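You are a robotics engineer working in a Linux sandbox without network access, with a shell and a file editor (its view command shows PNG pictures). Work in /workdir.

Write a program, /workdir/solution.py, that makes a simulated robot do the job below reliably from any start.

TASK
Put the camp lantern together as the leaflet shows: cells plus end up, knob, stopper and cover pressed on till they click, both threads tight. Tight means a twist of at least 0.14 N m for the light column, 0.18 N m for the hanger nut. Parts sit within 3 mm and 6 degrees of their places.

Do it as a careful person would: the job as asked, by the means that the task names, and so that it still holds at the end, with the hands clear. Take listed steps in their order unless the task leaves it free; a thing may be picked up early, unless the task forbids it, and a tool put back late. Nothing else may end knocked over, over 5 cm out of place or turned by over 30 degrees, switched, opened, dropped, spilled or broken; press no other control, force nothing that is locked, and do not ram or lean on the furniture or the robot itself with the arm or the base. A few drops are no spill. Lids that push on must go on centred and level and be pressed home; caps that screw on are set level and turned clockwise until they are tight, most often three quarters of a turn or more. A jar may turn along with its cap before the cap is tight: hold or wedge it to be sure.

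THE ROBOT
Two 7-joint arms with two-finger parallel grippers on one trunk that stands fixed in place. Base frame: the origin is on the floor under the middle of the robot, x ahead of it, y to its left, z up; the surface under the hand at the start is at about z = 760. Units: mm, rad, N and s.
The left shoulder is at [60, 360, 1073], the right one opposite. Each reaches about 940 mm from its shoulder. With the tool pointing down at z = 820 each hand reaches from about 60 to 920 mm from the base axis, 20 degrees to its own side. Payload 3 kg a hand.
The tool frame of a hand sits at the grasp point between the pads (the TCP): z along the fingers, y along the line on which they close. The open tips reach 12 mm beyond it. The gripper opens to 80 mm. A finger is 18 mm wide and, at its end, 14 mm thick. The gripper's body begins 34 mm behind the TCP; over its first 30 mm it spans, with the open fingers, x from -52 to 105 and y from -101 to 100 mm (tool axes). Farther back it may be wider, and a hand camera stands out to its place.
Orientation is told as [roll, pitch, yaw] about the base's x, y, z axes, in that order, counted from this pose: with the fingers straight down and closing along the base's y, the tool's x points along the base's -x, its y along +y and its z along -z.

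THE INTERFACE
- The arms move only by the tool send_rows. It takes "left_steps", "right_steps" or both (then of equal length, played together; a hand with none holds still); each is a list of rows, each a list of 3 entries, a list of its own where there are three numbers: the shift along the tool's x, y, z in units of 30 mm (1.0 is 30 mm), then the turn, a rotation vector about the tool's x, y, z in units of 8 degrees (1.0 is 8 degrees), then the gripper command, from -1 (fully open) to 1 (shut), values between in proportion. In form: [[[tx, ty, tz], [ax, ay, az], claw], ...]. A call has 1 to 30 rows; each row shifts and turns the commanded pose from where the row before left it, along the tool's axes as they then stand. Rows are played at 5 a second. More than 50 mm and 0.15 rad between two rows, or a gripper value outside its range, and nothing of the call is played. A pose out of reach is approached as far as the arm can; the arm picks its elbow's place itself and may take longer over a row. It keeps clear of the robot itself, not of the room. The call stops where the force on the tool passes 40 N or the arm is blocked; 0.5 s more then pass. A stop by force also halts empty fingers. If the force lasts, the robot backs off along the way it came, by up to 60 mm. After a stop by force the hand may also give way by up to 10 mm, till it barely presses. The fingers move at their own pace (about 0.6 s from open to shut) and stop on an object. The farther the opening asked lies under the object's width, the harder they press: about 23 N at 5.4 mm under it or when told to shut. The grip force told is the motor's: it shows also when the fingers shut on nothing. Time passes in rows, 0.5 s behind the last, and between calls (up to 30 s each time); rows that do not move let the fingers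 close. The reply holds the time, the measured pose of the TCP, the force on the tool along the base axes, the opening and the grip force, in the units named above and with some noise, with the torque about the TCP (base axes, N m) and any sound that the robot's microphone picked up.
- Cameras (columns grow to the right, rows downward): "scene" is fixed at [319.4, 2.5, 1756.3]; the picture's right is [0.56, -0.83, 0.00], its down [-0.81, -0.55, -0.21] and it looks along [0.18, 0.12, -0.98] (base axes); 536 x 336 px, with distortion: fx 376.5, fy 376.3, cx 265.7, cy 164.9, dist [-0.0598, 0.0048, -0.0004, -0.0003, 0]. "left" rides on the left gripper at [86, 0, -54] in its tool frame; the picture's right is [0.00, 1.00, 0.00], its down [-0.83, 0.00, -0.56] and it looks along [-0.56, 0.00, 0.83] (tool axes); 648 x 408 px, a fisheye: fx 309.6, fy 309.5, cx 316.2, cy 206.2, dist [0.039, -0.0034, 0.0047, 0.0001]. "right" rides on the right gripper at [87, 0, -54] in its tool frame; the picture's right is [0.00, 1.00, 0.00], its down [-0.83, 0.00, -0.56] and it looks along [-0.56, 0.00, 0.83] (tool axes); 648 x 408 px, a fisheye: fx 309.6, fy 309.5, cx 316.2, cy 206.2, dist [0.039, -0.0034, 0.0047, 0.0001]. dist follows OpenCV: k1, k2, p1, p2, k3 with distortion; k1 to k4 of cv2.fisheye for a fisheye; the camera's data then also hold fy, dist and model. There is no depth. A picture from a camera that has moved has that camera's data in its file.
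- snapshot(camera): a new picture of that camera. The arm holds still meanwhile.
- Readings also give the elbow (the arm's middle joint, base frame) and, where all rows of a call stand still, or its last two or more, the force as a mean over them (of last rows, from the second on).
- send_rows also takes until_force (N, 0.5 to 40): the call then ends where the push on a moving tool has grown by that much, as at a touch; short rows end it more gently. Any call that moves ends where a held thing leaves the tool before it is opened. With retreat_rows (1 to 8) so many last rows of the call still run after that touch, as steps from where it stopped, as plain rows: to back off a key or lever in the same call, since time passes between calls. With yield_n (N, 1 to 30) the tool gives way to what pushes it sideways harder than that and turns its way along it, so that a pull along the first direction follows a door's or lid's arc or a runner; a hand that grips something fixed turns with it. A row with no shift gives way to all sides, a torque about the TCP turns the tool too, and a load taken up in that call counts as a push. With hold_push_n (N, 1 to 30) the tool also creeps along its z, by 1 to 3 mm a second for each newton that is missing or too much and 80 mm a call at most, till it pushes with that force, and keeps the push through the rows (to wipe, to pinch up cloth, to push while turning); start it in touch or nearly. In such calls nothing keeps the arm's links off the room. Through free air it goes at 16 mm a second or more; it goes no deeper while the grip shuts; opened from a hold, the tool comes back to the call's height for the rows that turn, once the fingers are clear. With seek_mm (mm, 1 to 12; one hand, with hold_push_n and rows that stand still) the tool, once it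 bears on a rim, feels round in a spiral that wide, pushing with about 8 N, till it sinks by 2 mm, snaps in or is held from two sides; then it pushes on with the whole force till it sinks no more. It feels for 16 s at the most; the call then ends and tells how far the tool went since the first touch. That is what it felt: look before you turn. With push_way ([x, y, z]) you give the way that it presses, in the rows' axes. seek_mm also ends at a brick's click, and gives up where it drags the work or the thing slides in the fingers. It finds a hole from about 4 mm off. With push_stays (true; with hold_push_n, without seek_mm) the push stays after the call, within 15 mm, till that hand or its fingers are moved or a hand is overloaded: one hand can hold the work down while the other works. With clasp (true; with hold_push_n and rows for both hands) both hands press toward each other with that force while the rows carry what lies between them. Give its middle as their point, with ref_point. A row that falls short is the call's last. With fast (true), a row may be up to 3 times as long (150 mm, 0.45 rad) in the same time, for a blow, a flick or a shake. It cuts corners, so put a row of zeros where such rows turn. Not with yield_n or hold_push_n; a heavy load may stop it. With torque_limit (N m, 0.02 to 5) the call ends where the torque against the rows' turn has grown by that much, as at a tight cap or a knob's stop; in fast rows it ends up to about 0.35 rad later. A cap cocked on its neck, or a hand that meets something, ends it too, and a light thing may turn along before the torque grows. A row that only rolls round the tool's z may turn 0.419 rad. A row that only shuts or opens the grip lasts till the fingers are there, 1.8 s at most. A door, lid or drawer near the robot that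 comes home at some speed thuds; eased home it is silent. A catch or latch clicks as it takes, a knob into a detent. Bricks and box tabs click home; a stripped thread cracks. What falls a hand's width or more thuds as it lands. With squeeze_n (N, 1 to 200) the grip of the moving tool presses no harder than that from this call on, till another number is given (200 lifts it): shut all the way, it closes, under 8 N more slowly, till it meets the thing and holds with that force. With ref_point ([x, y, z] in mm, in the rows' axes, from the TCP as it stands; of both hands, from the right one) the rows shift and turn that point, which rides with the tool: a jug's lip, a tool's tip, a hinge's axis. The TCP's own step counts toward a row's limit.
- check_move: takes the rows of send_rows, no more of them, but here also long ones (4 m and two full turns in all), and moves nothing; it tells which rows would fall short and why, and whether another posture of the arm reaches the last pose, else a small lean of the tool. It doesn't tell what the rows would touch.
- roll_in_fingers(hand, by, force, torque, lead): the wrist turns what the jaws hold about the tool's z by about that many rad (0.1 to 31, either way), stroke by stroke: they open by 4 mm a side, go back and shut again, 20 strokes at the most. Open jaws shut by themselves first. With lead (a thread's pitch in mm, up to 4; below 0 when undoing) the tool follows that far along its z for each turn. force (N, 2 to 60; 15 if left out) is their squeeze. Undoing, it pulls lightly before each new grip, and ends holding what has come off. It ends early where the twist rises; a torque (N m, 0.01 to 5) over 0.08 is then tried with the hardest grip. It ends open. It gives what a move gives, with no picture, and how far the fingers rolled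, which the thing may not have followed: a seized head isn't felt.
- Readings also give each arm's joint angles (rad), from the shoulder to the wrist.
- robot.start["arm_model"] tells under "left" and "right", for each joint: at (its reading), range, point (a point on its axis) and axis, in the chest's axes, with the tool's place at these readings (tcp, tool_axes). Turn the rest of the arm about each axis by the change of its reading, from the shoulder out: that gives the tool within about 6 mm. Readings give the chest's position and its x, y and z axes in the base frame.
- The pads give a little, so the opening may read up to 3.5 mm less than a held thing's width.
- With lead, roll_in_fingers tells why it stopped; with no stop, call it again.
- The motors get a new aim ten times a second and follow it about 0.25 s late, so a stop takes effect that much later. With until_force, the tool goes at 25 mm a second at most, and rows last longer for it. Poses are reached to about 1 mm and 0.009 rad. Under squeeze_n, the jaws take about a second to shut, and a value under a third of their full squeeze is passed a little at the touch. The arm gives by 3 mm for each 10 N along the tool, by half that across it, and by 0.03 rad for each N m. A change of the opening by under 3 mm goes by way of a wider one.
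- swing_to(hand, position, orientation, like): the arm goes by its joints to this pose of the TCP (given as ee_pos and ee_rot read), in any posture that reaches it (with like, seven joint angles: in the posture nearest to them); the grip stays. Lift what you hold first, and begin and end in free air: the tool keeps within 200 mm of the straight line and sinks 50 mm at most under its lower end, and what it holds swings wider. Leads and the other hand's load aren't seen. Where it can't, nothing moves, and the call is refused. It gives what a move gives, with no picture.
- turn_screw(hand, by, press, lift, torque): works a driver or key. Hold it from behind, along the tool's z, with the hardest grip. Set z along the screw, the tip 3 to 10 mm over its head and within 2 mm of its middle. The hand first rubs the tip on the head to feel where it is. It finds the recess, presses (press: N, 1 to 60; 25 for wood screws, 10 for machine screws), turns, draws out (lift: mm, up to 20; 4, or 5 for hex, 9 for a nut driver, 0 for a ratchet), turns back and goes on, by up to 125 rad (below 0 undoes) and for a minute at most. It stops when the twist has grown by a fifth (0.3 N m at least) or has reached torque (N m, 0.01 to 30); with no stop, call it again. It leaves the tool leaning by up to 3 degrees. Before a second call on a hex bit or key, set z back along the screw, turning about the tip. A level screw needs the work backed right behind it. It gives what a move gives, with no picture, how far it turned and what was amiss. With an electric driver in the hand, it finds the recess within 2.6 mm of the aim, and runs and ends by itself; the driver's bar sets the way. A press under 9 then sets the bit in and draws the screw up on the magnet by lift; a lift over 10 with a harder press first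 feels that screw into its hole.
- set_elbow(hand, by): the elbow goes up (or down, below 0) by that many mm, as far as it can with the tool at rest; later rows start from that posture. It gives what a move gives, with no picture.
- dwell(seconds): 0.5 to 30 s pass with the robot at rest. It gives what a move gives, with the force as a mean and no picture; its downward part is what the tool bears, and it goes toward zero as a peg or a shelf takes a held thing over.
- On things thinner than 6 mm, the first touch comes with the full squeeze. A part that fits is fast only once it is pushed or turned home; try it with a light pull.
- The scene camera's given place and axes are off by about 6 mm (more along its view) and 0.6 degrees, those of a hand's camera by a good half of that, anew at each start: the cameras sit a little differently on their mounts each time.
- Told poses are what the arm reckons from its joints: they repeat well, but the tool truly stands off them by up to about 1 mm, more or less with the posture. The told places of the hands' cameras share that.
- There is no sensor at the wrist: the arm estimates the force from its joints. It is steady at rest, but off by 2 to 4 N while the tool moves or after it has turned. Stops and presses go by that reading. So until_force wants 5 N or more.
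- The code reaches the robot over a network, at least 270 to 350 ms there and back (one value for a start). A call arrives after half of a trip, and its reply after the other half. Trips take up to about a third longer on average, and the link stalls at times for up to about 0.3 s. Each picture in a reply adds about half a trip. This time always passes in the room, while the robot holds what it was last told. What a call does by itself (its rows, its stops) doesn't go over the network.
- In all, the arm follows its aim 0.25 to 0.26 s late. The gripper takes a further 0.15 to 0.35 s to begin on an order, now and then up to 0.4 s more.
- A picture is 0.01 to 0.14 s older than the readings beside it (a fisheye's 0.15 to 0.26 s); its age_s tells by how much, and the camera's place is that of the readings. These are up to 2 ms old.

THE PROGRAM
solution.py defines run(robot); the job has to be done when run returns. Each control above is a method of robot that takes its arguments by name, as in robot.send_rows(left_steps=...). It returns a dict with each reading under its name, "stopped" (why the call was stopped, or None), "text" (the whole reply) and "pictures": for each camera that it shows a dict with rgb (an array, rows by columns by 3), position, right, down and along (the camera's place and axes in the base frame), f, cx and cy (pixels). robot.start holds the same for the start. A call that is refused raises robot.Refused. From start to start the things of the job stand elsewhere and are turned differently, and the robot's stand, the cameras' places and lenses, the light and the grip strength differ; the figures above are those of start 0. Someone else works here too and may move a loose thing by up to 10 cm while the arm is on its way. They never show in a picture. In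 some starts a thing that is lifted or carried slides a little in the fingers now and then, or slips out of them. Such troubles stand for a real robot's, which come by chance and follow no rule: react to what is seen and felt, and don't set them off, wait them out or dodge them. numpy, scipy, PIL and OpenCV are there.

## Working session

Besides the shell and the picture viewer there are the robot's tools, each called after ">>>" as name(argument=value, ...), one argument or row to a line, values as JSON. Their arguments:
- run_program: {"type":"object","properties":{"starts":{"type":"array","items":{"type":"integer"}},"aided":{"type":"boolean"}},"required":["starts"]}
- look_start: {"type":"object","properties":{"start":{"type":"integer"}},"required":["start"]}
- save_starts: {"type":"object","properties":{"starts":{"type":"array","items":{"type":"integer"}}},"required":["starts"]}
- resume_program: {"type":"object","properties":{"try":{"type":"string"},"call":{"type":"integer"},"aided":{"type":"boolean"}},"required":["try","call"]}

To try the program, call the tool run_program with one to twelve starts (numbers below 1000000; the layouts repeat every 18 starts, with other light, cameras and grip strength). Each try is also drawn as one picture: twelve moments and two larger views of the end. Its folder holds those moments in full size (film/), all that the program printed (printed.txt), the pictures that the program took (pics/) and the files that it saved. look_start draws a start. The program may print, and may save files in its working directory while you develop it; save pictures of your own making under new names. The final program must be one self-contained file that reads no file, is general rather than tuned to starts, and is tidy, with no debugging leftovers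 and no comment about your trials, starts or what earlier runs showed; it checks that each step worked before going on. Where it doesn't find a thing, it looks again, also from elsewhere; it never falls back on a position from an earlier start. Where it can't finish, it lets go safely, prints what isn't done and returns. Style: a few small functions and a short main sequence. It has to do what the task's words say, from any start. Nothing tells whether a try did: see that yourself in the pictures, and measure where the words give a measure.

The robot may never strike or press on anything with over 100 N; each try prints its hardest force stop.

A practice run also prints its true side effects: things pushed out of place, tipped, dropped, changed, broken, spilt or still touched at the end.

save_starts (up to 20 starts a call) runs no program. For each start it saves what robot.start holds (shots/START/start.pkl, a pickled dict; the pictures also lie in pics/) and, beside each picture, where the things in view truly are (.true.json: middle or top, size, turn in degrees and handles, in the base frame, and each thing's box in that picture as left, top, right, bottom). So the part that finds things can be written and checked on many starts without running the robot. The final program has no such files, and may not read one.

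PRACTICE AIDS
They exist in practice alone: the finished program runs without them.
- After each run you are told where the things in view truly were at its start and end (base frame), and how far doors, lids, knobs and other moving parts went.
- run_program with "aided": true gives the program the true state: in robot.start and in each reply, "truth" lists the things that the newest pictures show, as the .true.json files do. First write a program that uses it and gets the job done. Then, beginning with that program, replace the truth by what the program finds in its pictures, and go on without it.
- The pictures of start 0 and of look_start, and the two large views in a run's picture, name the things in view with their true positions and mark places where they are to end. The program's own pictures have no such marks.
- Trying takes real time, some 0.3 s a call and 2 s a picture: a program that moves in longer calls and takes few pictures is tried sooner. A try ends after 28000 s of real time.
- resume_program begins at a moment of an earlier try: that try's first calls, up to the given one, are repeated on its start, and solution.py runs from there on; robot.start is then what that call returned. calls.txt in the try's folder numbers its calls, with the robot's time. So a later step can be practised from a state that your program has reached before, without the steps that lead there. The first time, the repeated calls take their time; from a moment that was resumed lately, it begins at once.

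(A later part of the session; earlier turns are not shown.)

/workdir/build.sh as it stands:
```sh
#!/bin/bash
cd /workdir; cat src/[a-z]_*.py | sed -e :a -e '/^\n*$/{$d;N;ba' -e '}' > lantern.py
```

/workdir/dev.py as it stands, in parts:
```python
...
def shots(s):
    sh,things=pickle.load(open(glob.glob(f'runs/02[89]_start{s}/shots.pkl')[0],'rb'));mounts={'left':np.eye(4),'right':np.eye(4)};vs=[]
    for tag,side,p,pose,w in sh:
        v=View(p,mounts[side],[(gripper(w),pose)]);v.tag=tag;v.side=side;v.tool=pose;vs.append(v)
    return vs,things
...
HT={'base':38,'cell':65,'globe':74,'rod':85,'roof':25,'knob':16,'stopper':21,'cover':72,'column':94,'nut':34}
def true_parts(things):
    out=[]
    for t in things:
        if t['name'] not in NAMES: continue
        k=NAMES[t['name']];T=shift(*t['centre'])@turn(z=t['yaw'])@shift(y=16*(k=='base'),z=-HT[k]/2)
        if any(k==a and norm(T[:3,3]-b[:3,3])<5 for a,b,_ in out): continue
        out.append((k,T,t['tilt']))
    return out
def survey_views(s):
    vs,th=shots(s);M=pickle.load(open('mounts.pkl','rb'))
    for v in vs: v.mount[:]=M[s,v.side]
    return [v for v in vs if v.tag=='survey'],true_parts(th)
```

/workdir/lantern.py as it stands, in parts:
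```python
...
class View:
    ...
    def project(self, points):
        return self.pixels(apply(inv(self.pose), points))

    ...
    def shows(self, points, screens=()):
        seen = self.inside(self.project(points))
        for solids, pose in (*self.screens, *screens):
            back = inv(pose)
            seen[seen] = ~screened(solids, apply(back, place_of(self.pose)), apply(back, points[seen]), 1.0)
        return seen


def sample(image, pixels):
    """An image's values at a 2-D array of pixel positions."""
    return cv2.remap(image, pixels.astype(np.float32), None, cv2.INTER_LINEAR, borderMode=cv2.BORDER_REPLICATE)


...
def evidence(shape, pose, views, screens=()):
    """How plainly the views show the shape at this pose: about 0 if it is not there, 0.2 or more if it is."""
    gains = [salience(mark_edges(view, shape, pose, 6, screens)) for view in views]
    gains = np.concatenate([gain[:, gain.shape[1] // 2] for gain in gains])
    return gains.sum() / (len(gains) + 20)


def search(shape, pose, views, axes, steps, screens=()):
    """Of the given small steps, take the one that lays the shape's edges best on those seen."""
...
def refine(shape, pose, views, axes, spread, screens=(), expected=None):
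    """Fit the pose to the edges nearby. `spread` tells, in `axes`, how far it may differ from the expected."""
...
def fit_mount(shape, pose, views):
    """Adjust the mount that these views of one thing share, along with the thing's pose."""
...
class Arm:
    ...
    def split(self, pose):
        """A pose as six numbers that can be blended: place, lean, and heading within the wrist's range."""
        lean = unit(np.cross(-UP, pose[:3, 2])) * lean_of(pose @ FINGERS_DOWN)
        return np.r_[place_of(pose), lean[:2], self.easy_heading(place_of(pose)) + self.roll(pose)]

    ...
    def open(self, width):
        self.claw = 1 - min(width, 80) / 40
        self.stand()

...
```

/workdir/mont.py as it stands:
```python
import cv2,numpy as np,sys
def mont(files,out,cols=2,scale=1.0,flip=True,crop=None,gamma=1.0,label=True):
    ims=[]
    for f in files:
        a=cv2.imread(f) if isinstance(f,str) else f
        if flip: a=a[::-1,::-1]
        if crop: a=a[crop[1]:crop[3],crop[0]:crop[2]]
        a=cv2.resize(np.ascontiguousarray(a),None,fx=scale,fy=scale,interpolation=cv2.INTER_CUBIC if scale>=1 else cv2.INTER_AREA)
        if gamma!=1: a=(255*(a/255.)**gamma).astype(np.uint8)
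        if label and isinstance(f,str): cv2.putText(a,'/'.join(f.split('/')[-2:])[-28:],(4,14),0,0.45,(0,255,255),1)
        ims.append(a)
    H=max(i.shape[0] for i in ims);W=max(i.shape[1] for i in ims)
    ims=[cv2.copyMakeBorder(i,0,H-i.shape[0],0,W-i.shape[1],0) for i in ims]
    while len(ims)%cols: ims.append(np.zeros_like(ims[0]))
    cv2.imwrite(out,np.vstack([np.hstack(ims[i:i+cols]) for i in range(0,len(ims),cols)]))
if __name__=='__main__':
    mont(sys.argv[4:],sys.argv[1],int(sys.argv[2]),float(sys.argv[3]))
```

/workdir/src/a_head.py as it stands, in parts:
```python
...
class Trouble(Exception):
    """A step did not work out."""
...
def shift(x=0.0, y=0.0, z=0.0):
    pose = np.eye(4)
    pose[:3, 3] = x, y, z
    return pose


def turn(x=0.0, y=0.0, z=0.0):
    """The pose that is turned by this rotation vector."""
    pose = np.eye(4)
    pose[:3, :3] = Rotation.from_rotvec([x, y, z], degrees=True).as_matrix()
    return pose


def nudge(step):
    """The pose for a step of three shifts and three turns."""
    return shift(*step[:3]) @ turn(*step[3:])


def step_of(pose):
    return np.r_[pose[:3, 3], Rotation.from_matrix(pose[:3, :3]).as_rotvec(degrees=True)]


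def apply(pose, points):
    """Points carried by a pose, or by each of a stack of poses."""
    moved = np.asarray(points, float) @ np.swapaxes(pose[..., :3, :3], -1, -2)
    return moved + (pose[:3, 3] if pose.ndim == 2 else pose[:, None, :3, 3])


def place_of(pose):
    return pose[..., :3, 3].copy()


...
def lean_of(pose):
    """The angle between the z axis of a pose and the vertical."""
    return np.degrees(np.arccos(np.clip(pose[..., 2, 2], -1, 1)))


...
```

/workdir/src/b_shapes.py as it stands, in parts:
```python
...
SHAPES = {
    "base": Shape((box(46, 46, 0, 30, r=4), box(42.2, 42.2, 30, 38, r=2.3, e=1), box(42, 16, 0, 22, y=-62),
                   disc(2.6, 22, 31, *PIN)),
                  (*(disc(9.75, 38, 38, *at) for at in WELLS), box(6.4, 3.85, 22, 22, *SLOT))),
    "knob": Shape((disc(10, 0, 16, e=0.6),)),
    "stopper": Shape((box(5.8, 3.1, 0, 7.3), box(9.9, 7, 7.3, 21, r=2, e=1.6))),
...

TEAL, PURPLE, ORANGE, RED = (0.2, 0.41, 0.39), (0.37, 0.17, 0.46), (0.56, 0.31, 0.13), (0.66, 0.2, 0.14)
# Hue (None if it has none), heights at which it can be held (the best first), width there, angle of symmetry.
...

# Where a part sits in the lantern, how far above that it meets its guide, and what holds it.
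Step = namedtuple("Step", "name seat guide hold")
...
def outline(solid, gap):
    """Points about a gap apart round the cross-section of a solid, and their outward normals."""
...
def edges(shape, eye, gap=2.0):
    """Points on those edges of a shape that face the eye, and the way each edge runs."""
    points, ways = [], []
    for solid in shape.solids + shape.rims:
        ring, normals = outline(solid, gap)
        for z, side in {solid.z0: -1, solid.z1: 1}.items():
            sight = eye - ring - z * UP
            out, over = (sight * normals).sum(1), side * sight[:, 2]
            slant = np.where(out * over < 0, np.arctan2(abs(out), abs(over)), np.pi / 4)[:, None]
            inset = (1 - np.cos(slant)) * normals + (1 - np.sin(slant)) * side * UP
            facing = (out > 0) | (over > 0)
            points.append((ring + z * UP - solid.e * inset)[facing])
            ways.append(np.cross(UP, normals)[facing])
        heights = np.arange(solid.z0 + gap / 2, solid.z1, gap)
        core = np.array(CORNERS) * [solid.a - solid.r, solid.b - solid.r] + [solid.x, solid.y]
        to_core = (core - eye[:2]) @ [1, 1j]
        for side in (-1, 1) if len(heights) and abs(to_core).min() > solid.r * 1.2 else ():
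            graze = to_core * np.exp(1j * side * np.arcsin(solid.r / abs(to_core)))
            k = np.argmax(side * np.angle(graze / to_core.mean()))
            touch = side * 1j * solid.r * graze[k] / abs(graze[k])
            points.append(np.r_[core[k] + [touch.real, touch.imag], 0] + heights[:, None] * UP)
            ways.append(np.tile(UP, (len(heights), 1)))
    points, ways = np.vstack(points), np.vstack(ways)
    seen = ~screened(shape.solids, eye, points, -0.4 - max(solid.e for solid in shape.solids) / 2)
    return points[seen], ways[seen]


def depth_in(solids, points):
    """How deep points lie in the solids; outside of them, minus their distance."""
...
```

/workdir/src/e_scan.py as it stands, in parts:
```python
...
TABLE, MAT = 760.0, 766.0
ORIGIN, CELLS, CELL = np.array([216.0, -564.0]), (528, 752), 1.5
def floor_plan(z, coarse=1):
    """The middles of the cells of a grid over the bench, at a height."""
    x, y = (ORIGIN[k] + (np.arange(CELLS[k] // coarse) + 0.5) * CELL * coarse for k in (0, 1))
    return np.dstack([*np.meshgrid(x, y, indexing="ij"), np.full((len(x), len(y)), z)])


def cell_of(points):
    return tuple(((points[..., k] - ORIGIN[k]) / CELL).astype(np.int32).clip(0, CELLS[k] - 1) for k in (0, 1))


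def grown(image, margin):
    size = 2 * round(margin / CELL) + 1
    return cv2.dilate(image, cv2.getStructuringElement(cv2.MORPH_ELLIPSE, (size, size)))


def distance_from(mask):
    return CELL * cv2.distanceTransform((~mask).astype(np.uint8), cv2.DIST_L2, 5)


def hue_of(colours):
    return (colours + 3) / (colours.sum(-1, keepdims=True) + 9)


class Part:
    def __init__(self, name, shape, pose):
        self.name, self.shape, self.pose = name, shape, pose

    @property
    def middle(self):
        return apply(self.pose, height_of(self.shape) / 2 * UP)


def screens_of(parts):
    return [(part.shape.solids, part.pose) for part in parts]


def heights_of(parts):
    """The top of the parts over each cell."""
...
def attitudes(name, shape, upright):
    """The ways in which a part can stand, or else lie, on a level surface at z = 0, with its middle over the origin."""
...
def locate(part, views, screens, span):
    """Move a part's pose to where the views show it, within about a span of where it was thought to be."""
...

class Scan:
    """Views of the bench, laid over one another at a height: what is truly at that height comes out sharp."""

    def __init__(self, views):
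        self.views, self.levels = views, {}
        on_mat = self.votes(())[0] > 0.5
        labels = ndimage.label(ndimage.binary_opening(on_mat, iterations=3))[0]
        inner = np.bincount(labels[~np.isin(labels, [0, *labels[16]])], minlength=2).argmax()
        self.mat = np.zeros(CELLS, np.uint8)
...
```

```bash
cd /workdir && python3 - <<'E'
s=open('src/b_shapes.py').read()
a=s.index('TEAL, PURPLE');b=s.index('# Where a part sits')
s=s[:a]+'''# Heights at which a part can be held (the best first), its width there, the angle after which it looks the same,
# and some points in it with the colours that show there, as shares of the mat's red, green and blue.
Kind = namedtuple("Kind", "grips width period spots")
KINDS = {
    "cover": Kind((72,), 49, 90, {(0, 0, 10): (0.28, 0.57, 0.64)}),
    "base": Kind((), 92, 360, {(0, -70, 14): (0.28, 0.62, 0.7)}),
    "roof": Kind((26.5,), 33.4, 90, {(0, 0, 5): (0.25, 0.67, 0.78)}),
    "globe": Kind((72, 55, 37), 57, 15, {(0, 0, 37): (0.75, 0.77, 0.8)}),
    "cell": Kind((58, 45, 30, 15), 18.2, 15, {(0, 0, 40): (0.5, 0.27, 0.84), (0, 0, 65): (1.45, 1.57, 1.84)}),
    "stopper": Kind((21, 14), 19.8, 180, {(0, 0, 14): (1.22, 0.54, 0.54)}),
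    "knob": Kind((19, 10), 20, 15, {(0, 0, 8): (1.39, 0.89, 0.49)}),
    "column": Kind((63, 50, 35), 20, 15, {(0, 0, 45): (1.04, 1.06, 0.97), (0, 0, 85): (1.04, 1.13, 1.3)}),
    "nut": Kind((18.5, 9), 28, 15, {(0, 0, 6): (0.38, 0.4, 0.43), (0, 0, 31): (0.98, 1.05, 1.2)}),
    "rod": Kind((79, 62, 42), 10, 15, {(0, 0, 50): (0.73, 0.72, 0.65), (0, 0, 85): (1.32, 1.43, 1.67)}),
}

'''+s[b:]
s=s.replace("np.angle(graze / to_core.mean())","np.angle(graze * to_core.mean().conjugate())")
open('src/b_shapes.py','w').write(s)

s=open('src/e_scan.py').read()
a=s.index('def hue_of');b=s.index('class Part')
s=s[:a]+s[b:]
a=s.index('class Scan')
s=s[:a]+'''def likeness(tones, colour):
    """How like a colour these tones (logarithms of colours against the mat's) are, from 0 to 1."""
    away = tones - np.log(colour).astype(np.float32)
    light = away.mean(-1)
    return np.exp(-np.square(away - light[..., None]).sum(-1) / 0.09 - np.square(light) / 0.25)


class Scan:
    """Views of the bench, laid over one another at a height: what is truly at that height comes out sharp."""

    def __init__(self, views):
        self.views, self.levels, self.beige = views, {}, {}
        for view in views:
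            colours, weight = self.laid(view, MAT)
            red, green, blue = (tones := np.log(colours[weight > 0.7] + 8)).T
            beige = tones[(red - blue > 0.2) & (red > green) & (red - green < 0.3) & (green > 4.2)]
            self.beige[view] = np.median(beige, 0) if len(beige) > 2000 else np.log([165, 145, 115], dtype=np.float32)
        labels, count = ndimage.label(ndimage.binary_opening(self.votes(())[0] > 0.5, iterations=3))
        patches = [np.argwhere(labels == k + 1) for k in range(count)]
        patches = [patch for patch in patches if len(patch) * CELL ** 2 > 250 ** 2]
        if not patches:
            raise Trouble("the mat is not in sight")
        beyond_floor = max(patches, key=lambda patch: patch[:, 0].mean())
        corners = cv2.boxPoints(cv2.minAreaRect(beyond_floor[:, ::-1].astype(np.int32)))
        self.mat = cv2.fillConvexPoly(np.zeros(CELLS, np.uint8), np.rint(corners).astype(np.int32), 1) > 0

    def laid(self, view, z, screens=()):
        """The colour of each cell in a view, and how well the view shows it."""
        points = floor_plan(z, 4 if screens else 8)
        shown = view.shows(points.reshape(-1, 3), screens).reshape(points.shape[:2])
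        weight = ndimage.binary_erosion(shown, border_value=1) * 300 / norm(points - place_of(view.pose), axis=2)
        pixels, weight = (cv2.resize(coarse.astype(np.float32), CELLS[::-1]) for coarse in (view.project(points), weight))
        return sample(view.rgb, pixels), weight

    def votes(self, screens):
        """For each cell, the shares of the views in which it looks like the mat, and like neither mat nor table."""
        mat, other, total = 0, 0, 0.05
        for view in self.views:
            colours, weight = self.laid(view, MAT, screens)
            tones = np.log(cv2.blur(colours, (3, 3)) + 8) - self.beige[view]
            light = tones.mean(2)
            like = (norm(tones - light[..., None], axis=2) < 0.06) & (light > -0.5) & (light < 0.25)
            mat, other, total = mat + weight * like, other + weight * (~like & (light > -0.5)), total + weight
        return mat / total, other / total

    def ground(self, parts):
        """The height of all but the parts. What is not bare is taken to be the higher, the wider it is."""
        clutter = ndimage.binary_opening(self.votes(screens_of(parts))[1] > 0.7, iterations=2)
        clutter[:self.mat.any(1).argmax()] = False
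        clutter = ndimage.binary_fill_holes(clutter) & (grown(heights_of(parts), 6) == 0)
        heights = MAT + np.maximum(14, 1.3 * distance_from(~clutter))
        return np.where(clutter, heights, np.where(self.mat, MAT, TABLE)).astype(np.float32)

    def level(self, z):
        """The tone of each cell, and its edge as a complex number of twice the edge's angle."""
        z = TABLE + 3 * round((z - TABLE) / 3)
        if z not in self.levels:
            tones, edge, total = 0, 0, 1e-3
            for view in self.views:
                colours, weight = self.laid(view, z)
                dx, dy = (cv2.Sobel(np.sqrt(colours + 4), -1, *way) for way in ((0, 1), (1, 0)))
                xx, xy, yy = (cv2.transform(square, np.ones((1, 3))) for square in (dx * dx, dx * dy, dy * dy))
                edge = edge + np.dstack([xx - yy, 2 * xy]) * (weight / (xx + yy + 12))[..., None]
                tones, total = tones + (np.log(colours + 8) - self.beige[view]) * weight[..., None], total + weight
            edge = cv2.GaussianBlur(edge / (total[..., None] + 0.5), None, 0.6)
            self.levels[z] = (tones / total[..., None]).reshape(-1, 3), edge.view(np.complex64).ravel()
        return self.levels[z]

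    def read(self, layer, point, cells):
        """The tone (layer 0) or the edge (1) at a point, when its origin is moved over each of the cells."""
        return self.level(point[2])[layer].take(cells + int(np.rint(point[:2] / CELL) @ [CELLS[1], 1]), 0, mode="clip")

    def match(self, name, shape, pose, cells):
        """Those cells over which a part may be in this attitude, how well its colours fit there, and its outline."""
        spots = [(apply(pose, spot), colour) for spot, colour in KINDS[name].spots.items()]
        cells = cells[likeness(self.read(0, spots[0][0], cells), spots[0][1]) > 0.02]
        colours = np.mean([likeness(self.read(0, spot, cells), colour) for spot, colour in spots], 0)
        points, ways = edges(shape, pose[2, :3] * 3e3, 5.0)
        marks = list(zip(apply(pose, points), ways @ pose[:2, :3].T @ [1, 1j]))[::len(points) // 80 + 1]
        lines = sum((self.read(1, point, cells) * -np.complex64(way * way).conj()).real for point, way in marks)
        return cells, colours, lines / len(marks)

    def guesses(self, name, shape, upright, known):
        """The likeliest poses of a part, away from the known parts, each with a bonus for its colours and its place."""
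        rests = [shift(z=z) @ pose for pose in attitudes(name, shape, upright) for z in (TABLE, MAT)]
        aside = distance_from(self.mat).ravel() / 2000
        free = np.flatnonzero((grown(heights_of(known), 4).ravel() == 0) & (aside < 0.1))
        best = np.zeros((3, len(aside)))
        for k, rest in enumerate(rests):
            cells, colours, lines = self.match(name, shape, rest, free)
            bonus = 0.15 * colours - aside[cells]
            better = lines + 2 * bonus > best[0, cells]
            best[:, cells[better]] = np.array([lines + 2 * bonus, bonus, np.full(len(cells), k)])[:, better]
        peaks = np.flatnonzero((best[0] > 0.1) & (best[0] == ndimage.maximum_filter(best[0].reshape(CELLS), 9).ravel()))
        peaks = peaks[np.argsort(-best[0, peaks])][:16]
        return [(shift(*ORIGIN + (np.array(divmod(peak, CELLS[1])) + 0.5) * CELL) @ rests[int(best[2, peak])], best[1, peak])
                for peak in peaks]

    def find(self, name, shape, count, known):
        """Up to so many parts of one kind. They are looked for standing and, where that leaves doubt, lying."""
        screens, rated = screens_of(known), []
        for upright in (True, False)[:1 if name == "base" else 2]:
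            guesses = self.guesses(name, shape, upright, known)
            guesses.sort(key=lambda guess: -evidence(shape, guess[0], self.views, screens) - guess[1])
            for pose, bonus in guesses[:count + 2]:
                part = Part(name, shape, locate(Part(name, shape, pose), self.views, screens, 3))
                rated.append((evidence(shape, part.pose, self.views, screens) + bonus - 0.03 * (not upright), part))
            found = []
            for rating, part in sorted(rated, key=lambda entry: -entry[0]):
                if rating > 0.2 and all(depth_in(shape.solids, apply(inv(p.pose), part.middle)) < -4 for _, p in found):
                    found.append((rating, part))
            if len(found) >= count and found[count - 1][0] > 0.33 and name not in ("stopper", "knob"):
                break
        self.debug = found, upright
        return [part for _, part in found[:count]]
'''
open('src/e_scan.py','w').write(s)
E
./build.sh; cat > t1.py <<'E'
from dev import *
import pickle
M={};rng=np.random.default_rng(0)
for s in range(18,36):
    vs,th=shots(s);tp=true_parts(th);o=[]
    for side,name in(('left','cover'),('right','roof')):
        cv=[v for v in vs if v.side==side];T0=[T for k,T,t in tp if k==name][0]
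        f=fit_mount(SHAPES[name],T0@nudge(rng.normal(size=6)*[2,2,3,0,0,1]),cv)
        M[s,side]=cv[0].mount.copy();o.append(f'{step_of(cv[0].mount).round(1)} {step_of(inv(T0)@f.pose)[:3].round(1)} {f.support:.2f}')
    if s in(18,22,24,25,26,27): print(s,*o)
pickle.dump(M,open('mounts.pkl','wb'))
E
python3 t1.py
cat > t2.py <<'E'
from dev import *
import time
for s in map(int,sys.argv[1:]):
    vs,tp=survey_views(s);t0=time.time();sc=Scan(vs);o=[];known=[]
    for k in KINDS:
        S=SHAPES[k];n=4 if k in('cell','rod') else 1
        ps=sc.find(k,S,n,known);known+=ps;f,up=sc.debug
        d=[min(norm(p.middle-apply(T,[0,0,HT[k]/2-(9.5 if k=='nut' else 0)])) for kk,T,t in tp if kk==k) for p in ps]
        o.append(f'{k[:3]}{"" if up else "*"} {f[len(ps)-1][0] if ps else 0:.2f}/{f[n][0] if len(f)>n else 0:.2f}'+(f' N{len(ps)}' if len(ps)!=n else '')+f' e{max(d+[0]):.0f}'+''.join(f' L{lean_of(p.pose):.0f}' for p in ps if lean_of(p.pose)>4.5))
    print(s,'|'.join(o),'%.0fs'%(time.time()-t0),flush=True)
E
export OMP_NUM_THREADS=1 OPENBLAS_NUM_THREADS=1; (python3 t2.py 18 19 20 21 22 23 24 25 26 > o1.txt 2>&1 & python3 t2.py 27 28 29 30 31 32 33 34 35 > o2.txt 2>&1; wait); cat o1.txt o2.txt
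```

```text
18 [-0.3  4.1  0.6 -0.4  0.5  0.1] [ 0.4  0.5 -0.5] 0.91 [-0.5 -1.5 -4.   0.2  0.2 -0.5] [ 1.  -0.4  1.4] 0.85
22 [-2.7  2.8  1.5 -0.4 -0.2  0.2] [-0.6 -1.1 -0.2] 0.90 [ 0.5  3.4 -1.5  0.2 -0.4  0. ] [ 0.  -0.1  0.9] 0.86
24 [-1.5 -4.8 -1.3  0.1 -0.  -0.5] [-0.7 -0.1 -0.4] 0.89 [-1.4  2.3 -6.3 -0.2  0.3  0.2] [-0.9 -0.1  0.8] 0.83
25 [ 1.1 -3.   0.9  0.2  0.3 -0.1] [-0.4 -0.3 -0.5] 0.90 [ 2.2  2.4 -4.2 -0.1 -0.1 -0.4] [-0.6 -0.   2.9] 0.84
26 [ 0.6  0.4 -7.8  0.1 -0.  -0.1] [ 0.5 -0.1 -0.4] 0.90 [-1.5 -0.6 -9.2  0.2  0.   0.1] [-0.9 -0.1  1. ] 0.89
27 [ 0.3  2.1 -0.2  0.  -0.   0.1] [-1.4  0.5  0.1] 0.91 [  0.3   0.9 -13.3  -0.4   0.1  -0.2] [ 0.5 -0.3  1.6] 0.88
18 cov 0.39/0.00 e1|bas 0.28/0.26 e2|roo 0.38/0.00 e2|glo 0.38/0.25 e2|cel 0.40/0.00 e2|sto* 0.37/0.24 e2|kno* 0.34/0.26 e3 L14|col 0.36/0.23 e2|nut 0.39/0.25 e2|rod 0.34/0.25 e2 22s
19 cov 0.50/0.00 e1|bas 0.34/0.00 e1|roo 0.43/0.00 e0|glo 0.46/0.25 e1|cel 0.38/0.24 e2|sto* 0.41/0.25 e1|kno* 0.45/0.25 e1|col 0.42/0.25 e1|nut 0.51/0.25 e0|rod 0.43/0.25 e2 25s
20 cov 0.43/0.24 e1|bas 0.37/0.00 e2|roo 0.46/0.00 e1|glo 0.44/0.27 e2|cel 0.39/0.26 e5|sto* 0.44/0.26 e2|kno* 0.44/0.26 e1|col 0.36/0.25 e3|nut 0.51/0.30 e1|rod 0.37/0.00 e3 24s
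21 cov 0.49/0.00 e1|bas 0.37/0.00 e1|roo 0.47/0.00 e1|glo* 0.39/0.34 e49 L89|cel* 0.20/0.00 e32 L89|sto* 0.44/0.26 e1|kno* 0.41/0.30 e0|col 0.39/0.30 e1|nut 0.50/0.28 e1|rod 0.42/0.00 e1 30s
22 cov 0.49/0.21 e1|bas 0.32/0.00 e1|roo 0.42/0.00 e1|glo 0.42/0.25 e2|cel 0.36/0.22 e3|sto* 0.41/0.26 e1|kno* 0.40/0.26 e2|col 0.40/0.29 e1|nut 0.41/0.25 e1 L6|rod 0.41/0.22 e1 24s
23 cov 0.45/0.00 e0|bas 0.39/0.00 e1|roo 0.41/0.00 e0|glo 0.39/0.24 e0 L10|cel* 0.32/0.20 e1|sto* 0.35/0.21 e1|kno* 0.39/0.21 e1|col 0.38/0.24 e0|nut 0.42/0.23 e1 L5|rod 0.34/0.23 e3 26s
24 cov 0.49/0.00 e1|bas 0.31/0.00 e1|roo 0.42/0.00 e1|glo 0.44/0.26 e2 L11|cel 0.38/0.21 e1|sto* 0.39/0.25 e1|kno* 0.42/0.26 e1|col 0.39/0.25 e2|nut 0.45/0.29 e1|rod 0.42/0.00 e1 24s
25 cov 0.44/0.00 e1|bas 0.28/0.23 e2|roo 0.37/0.00 e2|glo 0.39/0.23 e1|cel 0.34/0.00 e3|sto* 0.29/0.23 e2|kno* 0.39/0.23 e1 L5|col 0.36/0.23 e2|nut 0.42/0.25 e2|rod 0.40/0.25 e3 24s
26 cov 0.40/0.23 e1|bas 0.33/0.00 e1|roo 0.35/0.00 e1|glo 0.40/0.27 e1|cel 0.41/0.00 e1|sto* 0.41/0.22 e2|kno* 0.40/0.23 e1|col 0.39/0.23 e1|nut 0.41/0.24 e2 L5|rod 0.38/0.33 e1 23s
27 cov 0.41/0.00 e1|bas 0.33/0.00 e2|roo 0.43/0.24 e1|glo 0.42/0.25 e1|cel 0.38/0.00 e2|sto* 0.39/0.25 e3|kno* 0.43/0.23 e1|col 0.40/0.23 e1|nut 0.44/0.30 e2|rod 0.41/0.22 e2 26s
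28 cov 0.48/0.24 e1|bas 0.33/0.00 e1|roo 0.44/0.00 e1|glo 0.43/0.25 e1 L8|cel 0.38/0.00 e2|sto* 0.43/0.24 e1|kno* 0.44/0.25 e1|col 0.38/0.28 e0|nut 0.47/0.27 e0 L5|rod 0.41/0.22 e4 25s
29 cov 0.49/0.26 e1|bas 0.43/0.00 e1|roo 0.47/0.00 e0|glo 0.46/0.26 e1|cel 0.36/0.21 e2|sto* 0.44/0.23 e1|kno* 0.45/0.26 e1|col 0.42/0.28 e1|nut 0.51/0.26 e1|rod 0.41/0.25 e3 25s
30 cov 0.43/0.00 e1|bas 0.27/0.22 e1|roo 0.40/0.22 e1|glo 0.40/0.25 e1|cel 0.37/0.22 e4|sto* 0.35/0.20 e0|kno* 0.41/0.25 e0|col 0.37/0.23 e1|nut 0.37/0.21 e1 L7|rod 0.36/0.00 e5 25s
31 cov 0.42/0.00 e0|bas 0.33/0.00 e1|roo 0.36/0.31 e1|glo 0.44/0.23 e1|cel 0.39/0.00 e1|sto* 0.44/0.23 e1|kno* 0.42/0.23 e1|col 0.39/0.24 e1|nut 0.45/0.29 e1|rod 0.42/0.26 e1 24s
32 cov 0.49/0.00 e1|bas 0.30/0.00 e1|roo 0.42/0.00 e1|glo 0.44/0.24 e1|cel 0.38/0.00 e1|sto* 0.41/0.23 e1|kno* 0.42/0.23 e1|col 0.38/0.25 e1|nut 0.44/0.26 e1|rod 0.41/0.25 e1 23s
33 cov 0.48/0.23 e1|bas 0.32/0.00 e1|roo 0.41/0.00 e1 L5|glo 0.41/0.22 e1|cel* 0.41/0.00 N3 e1|sto* 0.40/0.23 e1|kno* 0.40/0.23 e1|col 0.40/0.25 e1|nut* 0.32/0.26 e3 L15|rod 0.40/0.26 e1 29s
34 cov 0.49/0.25 e1 L5|bas 0.45/0.00 e0|roo 0.41/0.00 e1|glo 0.40/0.25 e1|cel 0.38/0.00 e1|sto* 0.41/0.24 e1|kno* 0.40/0.23 e1|col 0.36/0.23 e1|nut 0.40/0.25 e1|rod 0.42/0.23 e2 25s
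35 cov 0.45/0.23 e1|bas 0.38/0.00 e1|roo 0.43/0.00 e1|glo 0.40/0.24 e1|cel 0.34/0.00 e3|sto* 0.40/0.23 e1|kno* 0.38/0.26 e1|col 0.40/0.00 e1|nut 0.40/0.26 e1|rod 0.42/0.00 e2 25s
```

```bash
cd /workdir && cat > t3.py <<'E'
from dev import *
ims=[]
for s in (21,33):
    vs,tp=survey_views(s);sc=Scan(vs);S=SHAPES['cell']
    known=[Part(k,SHAPES[k],T) for k,T,t in tp if t<20 and k in('cell','base')]
    c=[apply(t,[0,0,32]) for k,t,tl in tp if tl>50][0];print(c)
    for T,b in sc.guesses('cell',S,False,known)[:5]:
        p=Part('cell',S,T);q=Part('cell',S,locate(p,vs,(),3))
        print(p.middle,T[:3,2],'%.2f %.2f'%(b,evidence(S,T,vs)),'->',q.middle,q.pose[:3,2],'%.2f'%evidence(S,q.pose,vs))
    T=shift(*c)@turn(y=75)@shift(z=-32.5);T=refine(S,T,vs,T,[3]*6).pose;print('true',Part('',S,T).middle,T[:3,2],evidence(S,T,vs))
vs,tp=survey_views(21);sc=Scan(vs);S=SHAPES['globe']
for T,b in sc.guesses('globe',S,True,[])[:3]:
    p=Part('globe',S,T);q=Part('globe',S,locate(p,vs,(),3))
    print(p.middle,'%.2f %.2f'%(b,evidence(S,T,vs)),'->',q.middle,q.pose[:3,2],'%.2f'%evidence(S,q.pose,vs))
E
python3 t3.py
```

```text
[727.  102.  777.5]
[699.75 116.25 768.93] [-0. -1.  0.] 0.06 0.15 -> [698.82 116.98 773.46] [-0. -1. -0.] 0.16
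[719.25  95.25 768.93] [-0.98  0.17  0.  ] 0.06 0.05 -> [723.89 101.44 777.09] [-0.99  0.01 -0.11] 0.17
[653.25 335.25 768.93] [0.5  0.87 0.  ] 0.09 0.06 -> [653.5  337.12 774.93] [0.41 0.91 0.08] 0.12
[699.75 105.75 768.93] [-0. -1.  0.] 0.06 0.14 -> [698.65 108.68 773.68] [-0.02 -1.    0.03] 0.16
[746.25 101.25 774.93] [0.87 0.5  0.  ] 0.06 0.09 -> [748.71  99.18 773.44] [0.91 0.42 0.03] 0.11
true [726.11 102.38 779.48] [0.96 0.01 0.27] 0.20092787
[724.  102.  775.5]
[719.25 108.75 768.93] [0.94 0.34 0.  ] 0.06 0.10 -> [722.03 103.03 777.62] [0.99 0.13 0.11] 0.16
[708.75 108.75 768.93] [0.94 0.34 0.  ] 0.08 0.07 -> [715.38 105.99 773.43] [ 0.9   0.43 -0.12] 0.11
[716.25 101.25 774.93] [-1.  0.  0.] -0.00 0.12 -> [722.51 102.29 777.66] [-0.97 -0.01 -0.23] 0.21
[629.25 327.75 768.93] [-1.  0.  0.] 0.07 0.08 -> [631.29 326.58 775.42] [-0.99 -0.02 -0.11] 0.10
[698.25  99.75 774.93] [-0.98 -0.17  0.  ] 0.08 0.07 -> [705.83 101.11 777.77] [-1.   -0.06 -0.03] 0.11
true [722.67 102.38 777.35] [ 0.97 -0.    0.26] 0.20588316951581975
[353.25  53.25 803.  ] 0.05 0.13 -> [363.72  53.77 802.85] [-0.21  0.    0.98] 0.32
[366.75  54.75 803.  ] 0.14 0.11 -> [365.9   54.52 803.61] [-0.04  0.    1.  ] 0.11
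[503.25 354.75 803.  ] 0.03 0.09 -> [506.14 352.65 806.04] [-0.1   0.03  0.99] 0.13
```

```bash
cd /workdir && python3 - <<'E'
s=open('src/b_shapes.py').read()
s=s.replace('''"globe": Kind((72, 55, 37), 57, 15, {(0, 0, 37): (0.75, 0.77, 0.8)}),''','''"globe": Kind((72, 55, 37), 57, 15, {}),''')
s=s.replace('''{(0, 0, 40): (0.5, 0.27, 0.84), (0, 0, 65): (1.45, 1.57, 1.84)}),''','''{**{(0, 0, z): (0.55, 0.3, 0.9) for z in (40, 25, 8, 52)},
                                              (0, 0, 65): (1.45, 1.57, 1.84)}),''')
open('src/b_shapes.py','w').write(s)
s=open('src/e_scan.py').read()
a=s.index('    def match(');b=s.index('    def find(')
s=s[:a]+'''    def colour_fit(self, name, pose, cells, most=9):
        fits = [likeness(self.read(0, apply(pose, spot), cells), colour) for spot, colour in KINDS[name].spots.items()]
        return np.mean(fits[:most], 0) if fits else np.full(len(cells), 0.6)

    def outline_fit(self, shape, pose, cells):
        points, ways = edges(shape, pose[2, :3] * 3e3, 5.0)
        marks = list(zip(apply(pose, points), ways @ pose[:2, :3].T @ [1, 1j]))[::len(points) // 80 + 1]
        return sum((self.read(1, point, cells) * -np.complex64(way * way).conj()).real for point, way in marks) / len(marks)

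    def guesses(self, name, shape, upright, known):
        """The likeliest poses of a part, away from the known parts."""
        rests = [shift(z=z) @ pose for pose in attitudes(name, shape, upright) for z in (TABLE, MAT)]
        free = np.flatnonzero((grown(heights_of(known), 4) == 0) & (self.aside < 200))
        score, which = np.zeros(CELLS), np.zeros(CELLS, int)
        for k, rest in enumerate(rests):
            cells = free[self.colour_fit(name, rest, free, 1) > 0.02]
            fit = self.outline_fit(shape, rest, cells) + 0.4 * self.colour_fit(name, rest, cells) - self.aside.flat[cells] / 1000
            better = fit > score.flat[cells]
            score.flat[cells[better]], which.flat[cells[better]] = fit[better], k
        peaks = np.argwhere((score > 0.1) & (score == ndimage.maximum_filter(score, 9)))
        peaks = peaks[np.argsort(-score[tuple(peaks.T)])][:16]
        return [shift(*ORIGIN + (peak + 0.5) * CELL) @ rests[which[tuple(peak)]] for peak in peaks]

    def rating(self, part, screens):
        """How well edges, colours and place speak for a part: beyond doubt from about 0.35 on."""
        cell = cell_of(part.middle)
        colours = self.colour_fit(part.name, shift(*-part.middle[:2]) @ part.pose, np.array([cell[0] * CELLS[1] + cell[1]]))
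        odd = self.aside[cell] / 3000 + (lean_of(part.pose) > 45) * (0.02 if KINDS[part.name].spots else 0.08)
        return evidence(part.shape, part.pose, self.views, screens) + 0.15 * colours[0] - odd

    def find(self, name, shape, count, known):
        """Rated candidates for the parts of a kind, best first. They may stand, or else lie."""
        screens, rated = screens_of(known), []
        for upright in (True, False)[:1 if name == "base" else 2]:
            parts = [Part(name, shape, pose) for pose in self.guesses(name, shape, upright, known)]
            for part in parts[:count] + sorted(parts[count:], key=lambda part: -self.rating(part, screens))[:3]:
                part.pose = locate(part, self.views, screens, 3)
                rated.append((self.rating(part, screens), part))
            found = []
            for rating, part in sorted(rated, key=lambda entry: -entry[0]):
                if rating > 0.2 and all(depth_in(shape.solids, apply(inv(p.pose), part.middle)) < -4 for _, p in found):
                    found.append((rating, part))
            if len(found) >= count and found[count - 1][0] > 0.33 and name not in ("stopper", "knob"):
                break
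        return found
'''
s=s.replace('''np.rint(corners).astype(np.int32), 1) > 0
''','''np.rint(corners).astype(np.int32), 1) > 0
        self.aside = distance_from(self.mat)
''')
s=s.replace('''    def colour_fit(self, name, pose, cells, most=9):
        fits = [likeness(self.read(0, apply(pose, spot), cells), colour) for spot, colour in KINDS[name].spots.items()]
        return np.mean(fits[:most], 0) if fits else np.full(len(cells), 0.6)''','''    def colour_fit(self, name, pose, cells, most=None):
        spots = list(KINDS[name].spots.items())[:most]
        fits = [likeness(self.read(0, apply(pose, spot), cells), colour) for spot, colour in spots]
        return np.mean(fits, 0) if fits else np.full(len(cells), 0.9)''')
open('src/e_scan.py','w').write(s)
s=open('t2.py').read()
s=s.replace("ps=sc.find(k,S,n,known);known+=ps;f,up=sc.debug","f=sc.find(k,S,n,known);ps=[p for _,p in f[:n]];known+=ps;up=1").replace("print(s,'|'","pickle.dump((known,sc.ground(known),sc.mat),open(f'found/{s}.pkl','wb'));print(s,'|'")
open('t2.py','w').write(s)
E
./build.sh; mkdir -p found; export OMP_NUM_THREADS=1 OPENBLAS_NUM_THREADS=1; (python3 t2.py 18 19 20 21 22 23 24 25 26 > o1.txt 2>&1 & python3 t2.py 27 28 29 30 31 32 33 34 35 > o2.txt 2>&1; wait); cat o1.txt o2.txt | python3 -c "
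import sys,re
for l in sys.stdin:
    f=l.strip().split('|')
    if len(f)<5: print(l.strip());continue
    keep=[x for x in f if ' L' in x or ' N' in x or int(re.search(r' e(\d+)',x)[1])>3 or float(re.search(r'(\d\.\d\d)/',x)[1])<.33 or float(re.search(r'/(\d\.\d\d)',x)[1])>.3]
    print(l[:2],keep,l.split()[-1])"
```

```text
18 ['bas 0.27/0.23 e2', 'roo 0.28/0.00 e15 L173', 'kno 0.34/0.26 e3 L14'] 28s
19 [] 30s
20 ['cel 0.35/0.21 e5'] 31s
21 ['glo 0.45/0.26 e1 L12', 'cel 0.39/0.00 N3 e2'] 33s
22 ['bas 0.31/0.00 e1', 'nut 0.41/0.22 e1 L6'] 31s
23 ['bas 0.29/0.00 e1', 'glo 0.39/0.25 e0 L10', 'cel 0.28/0.00 e1', 'nut 0.42/0.23 e1 L5'] 33s
24 ['bas 0.31/0.00 e1', 'glo 0.42/0.24 e2 L11', 'cel 0.32/0.20 e1'] 31s
25 ['bas 0.27/0.23 e2', 'cel 0.32/0.00 e3', 'sto 0.27/0.23 e2'] 34s
26 ['nut 0.41/0.24 e2 L5'] 28s
27 [] 28s
28 ['glo 0.43/0.25 e1 L8', 'nut 0.47/0.28 e0 L5', 'rod 0.35/0.23 e4 31s'] 31s
29 [] 34s
30 ['bas 0.22/0.21 e126', 'cel 0.31/0.00 e4', 'nut 0.32/0.24 e1 L7', 'rod 0.23/0.22 e222 L13 45s'] 45s
31 [] 31s
32 ['bas 0.30/0.20 e1'] 32s
33 ['bas 0.31/0.00 e1', 'roo 0.39/0.00 e1 L5', 'cel 0.37/0.00 N3 e1', 'nut 0.29/0.25 e3 L15'] 35s
34 ['34 cov 0.47/0.23 e1 L5'] 30s
35 ['cel 0.32/0.00 e3'] 31s
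```

```bash
cd /workdir && cat > t3.py <<'E'
from dev import *
for s,k,up in ((21,'cell',False),(33,'cell',False),(18,'roof',True),(30,'base',True)):
    vs,tp=survey_views(s);sc=Scan(vs);S=SHAPES[k]
    known=[Part(kk,SHAPES[kk],T) for kk,T,t in tp if t<20 and kk in(('cell','base') if k=='cell' else ('cover',))]
    c=[apply(t,[0,0,HT[k]/2]) for kk,t,tl in tp if kk==k and (tl>50 or up)][0];print(s,k,c)
    for T in sc.guesses(k,S,up,known)[:3]:
        p=Part(k,S,T);q=Part(k,S,locate(p,vs,(),3));cell=cell_of(q.middle);i=np.array([cell[0]*CELLS[1]+cell[1]]);R=shift(*-q.middle[:2])@q.pose
        print(p.middle,'%.2f'%sc.rating(p,()),'->',q.middle,q.pose[:3,2],'ev %.2f r %.2f'%(evidence(S,q.pose,vs),sc.rating(q,())),[np.exp(sc.read(0,apply(R,sp),i))[0] for sp in list(KINDS[k].spots)[:3]])
E
python3 t3.py
```

```text
21 cell [727. 102. 778.]
[720.75 105.75 768.93] 0.11 -> [722.98 102.22 779.33] [-0.98 -0.05 -0.19] ev 0.20 r 0.18 [array([0.94, 0.79, 1.61], dtype=float32), array([0.94, 0.78, 1.59], dtype=float32), array([0.92, 0.75, 1.58], dtype=float32)]
[728.25 101.25 768.93] 0.15 -> [723.38 102.37 778.86] [-0.98 -0.06 -0.17] ev 0.19 r 0.17 [array([0.94, 0.78, 1.6 ], dtype=float32), array([0.93, 0.77, 1.59], dtype=float32), array([0.91, 0.74, 1.56], dtype=float32)]
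[699.75 117.75 768.93] 0.17 -> [698.82 116.98 773.46] [-0. -1. -0.] ev 0.16 r 0.18 [array([0.55, 0.38, 0.92], dtype=float32), array([0.53, 0.55, 0.61], dtype=float32), array([0.61, 0.63, 0.72], dtype=float32)]
33 cell [724. 102. 776.]
[719.25  99.75 768.93] 0.11 -> [722.1  102.27 777.32] [-0.99 -0.02 -0.17] ev 0.20 r 0.18 [array([0.89, 0.72, 1.55], dtype=float32), array([0.89, 0.72, 1.56], dtype=float32), array([0.92, 0.77, 1.58], dtype=float32)]
[740.25 104.25 768.93] 0.11 -> [734.36 102.38 777.01] [ 1.    0.04 -0.06] ev 0.13 r 0.13 [array([0.83, 0.64, 1.47], dtype=float32), array([0.91, 0.74, 1.58], dtype=float32), array([0.92, 0.75, 1.6 ], dtype=float32)]
[653.25 242.25 774.93] 0.14 -> [653.93 241.49 779.4 ] [-0.45 -0.89 -0.1 ] ev 0.12 r 0.13 [array([0.61, 0.38, 0.78], dtype=float32), array([0.91, 0.71, 1.29], dtype=float32), array([0.66, 0.5 , 0.81], dtype=float32)]
18 roof [446. -85. 778.]
[446.25 -87.75 772.5 ] 0.33 -> [446.23 -84.15 779.43] [0.   0.01 1.  ] ev 0.23 r 0.27 [array([0.45, 0.86, 1.01], dtype=float32)]
[480.75 389.25 772.5 ] 0.16 -> [479.89 392.15 779.94] [0.19 0.03 0.98] ev 0.07 r 0.11 [array([0.34, 0.61, 0.7 ], dtype=float32)]
[ 443.25 -128.25  778.5 ] 0.16 -> [ 441.77 -120.89  778.38] [ 0.1  -0.12  0.99] ev 0.09 r 0.11 [array([0.55, 0.93, 1.09], dtype=float32)]
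30 base [825.39 -43.06 785.  ]
[822.75 -48.75 779.  ] 0.21 -> [819.34 -47.73 785.9 ] [0.02 0.   1.  ] ev 0.10 r 0.15 [array([0.49, 0.93, 1.09], dtype=float32)]
[815.25 -48.75 785.  ] 0.22 -> [817.78 -47.5  787.07] [0.02 0.   1.  ] ev 0.10 r 0.14 [array([0.53, 0.99, 1.17], dtype=float32)]
[807.75 -41.25 779.  ] 0.21 -> [803.5  -40.58 786.03] [-0.01  0.    1.  ] ev 0.08 r 0.12 [array([0.51, 0.93, 1.09], dtype=float32)]
```

```bash
cd /workdir && python3 - <<'E'
s=open('src/b_shapes.py').read()
a=s.index('# Heights at which a part');b=s.index('# Where a part sits')
s=s[:a]+'''BEIGE, TEAL, PURPLE, RED, ORANGE = (165, 145, 115), (48, 98, 90), (105, 55, 125), (200, 78, 62), (230, 129, 56)
WHITE, CREAM, GREY, STEEL, DARK = (230, 220, 205), (172, 154, 112), (168, 158, 145), (120, 104, 75), (63, 58, 50)
# Heights at which a part can be held (the best first), its width there, the angle after which it looks the same,
# and some points in it with the colours that show there.
Kind = namedtuple("Kind", "grips width period spots")
KINDS = {
    "cover": Kind((72,), 49, 90, {(0, 0, 10): TEAL}),
    "base": Kind((), 92, 360, {(0, -70, 14): TEAL}),
    "roof": Kind((26.5,), 33.4, 90, {(0, 0, 5): TEAL}),
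    "globe": Kind((72, 55, 37), 57, 15, {}),
    "cell": Kind((58, 45, 30, 15), 18.2, 15, {(0, 0, z): PURPLE for z in (40, 25, 8, 52)} | {(0, 0, 65): WHITE}),
    "stopper": Kind((21, 14), 19.8, 180, {(0, 0, 14): RED}),
    "knob": Kind((19, 10), 20, 15, {(0, 0, 8): ORANGE}),
    "column": Kind((63, 50, 35), 20, 15, {(0, 0, 45): CREAM, (0, 0, 85): GREY}),
    "nut": Kind((18.5, 9), 28, 15, {(0, 0, 6): DARK, (0, 0, 31): GREY}),
    "rod": Kind((79, 62, 42), 10, 15, {(0, 0, 50): STEEL, (0, 0, 85): WHITE}),
}

'''+s[b:]
open('src/b_shapes.py','w').write(s)
s=open('src/e_scan.py').read()
a=s.index('def likeness(');b=s.index('class Scan')
s=s[:a]+'''def likeness(tones, colour):
    """How like a colour these tones (logarithms of colours) are, from 0 to 1. Gloss may make them paler."""
    wanted = np.log(colour, dtype=np.float32)
    light = tones.mean(-1, keepdims=True)
    tint, hue = tones - light, wanted - wanted.mean()
    strength = (tint @ hue / (hue @ hue)).clip(0.6, 1.4)[:, None]
    return np.exp(-np.square(tint - strength * hue).sum(-1) / 0.06 - np.square(light[:, 0] - wanted.mean()) / 0.5)


'''+s[b:]
s=s.replace("else np.log([165, 145, 115], dtype=np.float32)","else np.log(BEIGE, dtype=np.float32)")
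s=s.replace("self.levels[z] = (tones / total[..., None]).reshape(-1, 3), edge.view(np.complex64).ravel()","tones = tones / total[..., None] + np.log(BEIGE, dtype=np.float32)\n            self.levels[z] = tones.reshape(-1, 3), edge.view(np.complex64).ravel()")
s=s.replace("+ 0.4 * self.colour_fit(name, rest, cells)","+ 0.4 * self.colour_fit(name, rest, cells).clip(0, 0.7)")
s=s.replace("locate(part, self.views, screens, 3)","locate(part, self.views, screens, 3 + KINDS[name].width / 25)")
open('src/e_scan.py','w').write(s)
E
cat > det.sh <<'E'
export OMP_NUM_THREADS=1 OPENBLAS_NUM_THREADS=1; (python3 t2.py 18 19 20 21 22 23 24 25 26 > o1.txt 2>&1 & python3 t2.py 27 28 29 30 31 32 33 34 35 > o2.txt 2>&1; wait); cat o1.txt o2.txt | python3 -c "
import sys,re
for l in sys.stdin:
    f=l.strip().split('|')
    if len(f)<5: print(l.strip());continue
    keep=[x for x in f if ' L' in x or ' N' in x or int(re.search(r' e(\d+)',x)[1])>3 or float(re.search(r'(\d\.\d\d)/',x)[1])<.33 or float(re.search(r'/(\d\.\d\d)',x)[1])>.3]
    print(l[:2],keep,l.split()[-1])"
E
cp t2.py det.py; sed -i 's/t2.py/det.py/g' det.sh; ./build.sh; bash det.sh
```

```text
18 ['kno 0.38/0.33 e3 L14'] 37s
19 [] 41s
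20 ['cel 0.35/0.26 e5', 'kno 0.45/0.36 e1'] 40s
21 ['glo 0.45/0.26 e1 L12', 'cel 0.24/0.22 e4 L100', 'kno 0.42/0.34 e0'] 44s
22 ['nut 0.42/0.25 e1 L6'] 39s
23 ['glo 0.39/0.25 e0 L10', 'cel 0.30/0.24 e1', 'kno 0.40/0.31 e1'] 43s
24 ['glo 0.42/0.24 e2 L11'] 41s
25 ['sto 0.29/0.22 e2', 'kno 0.41/0.30 e1 L5'] 44s
26 ['nut 0.41/0.26 e2 L5'] 40s
27 ['kno 0.43/0.34 e1'] 41s
28 ['glo 0.43/0.25 e1 L8', 'kno 0.45/0.31 e1', 'nut 0.47/0.24 e0 L5'] 42s
29 ['kno 0.47/0.35 e1'] 43s
30 ['cel 0.33/0.00 e4', 'nut 0.34/0.25 e1 L7', 'rod 0.34/0.23 e5 41s'] 41s
31 ['roo 0.42/0.31 e1', 'kno 0.43/0.32 e1'] 40s
32 [] 40s
33 ['roo 0.41/0.22 e1 L5', 'cel 0.26/0.23 e2 L102', 'nut 0.31/0.26 e3 L15'] 51s
34 ['34 cov 0.45/0.22 e1 L5'] 43s
35 ['kno 0.40/0.32 e1'] 45s
```

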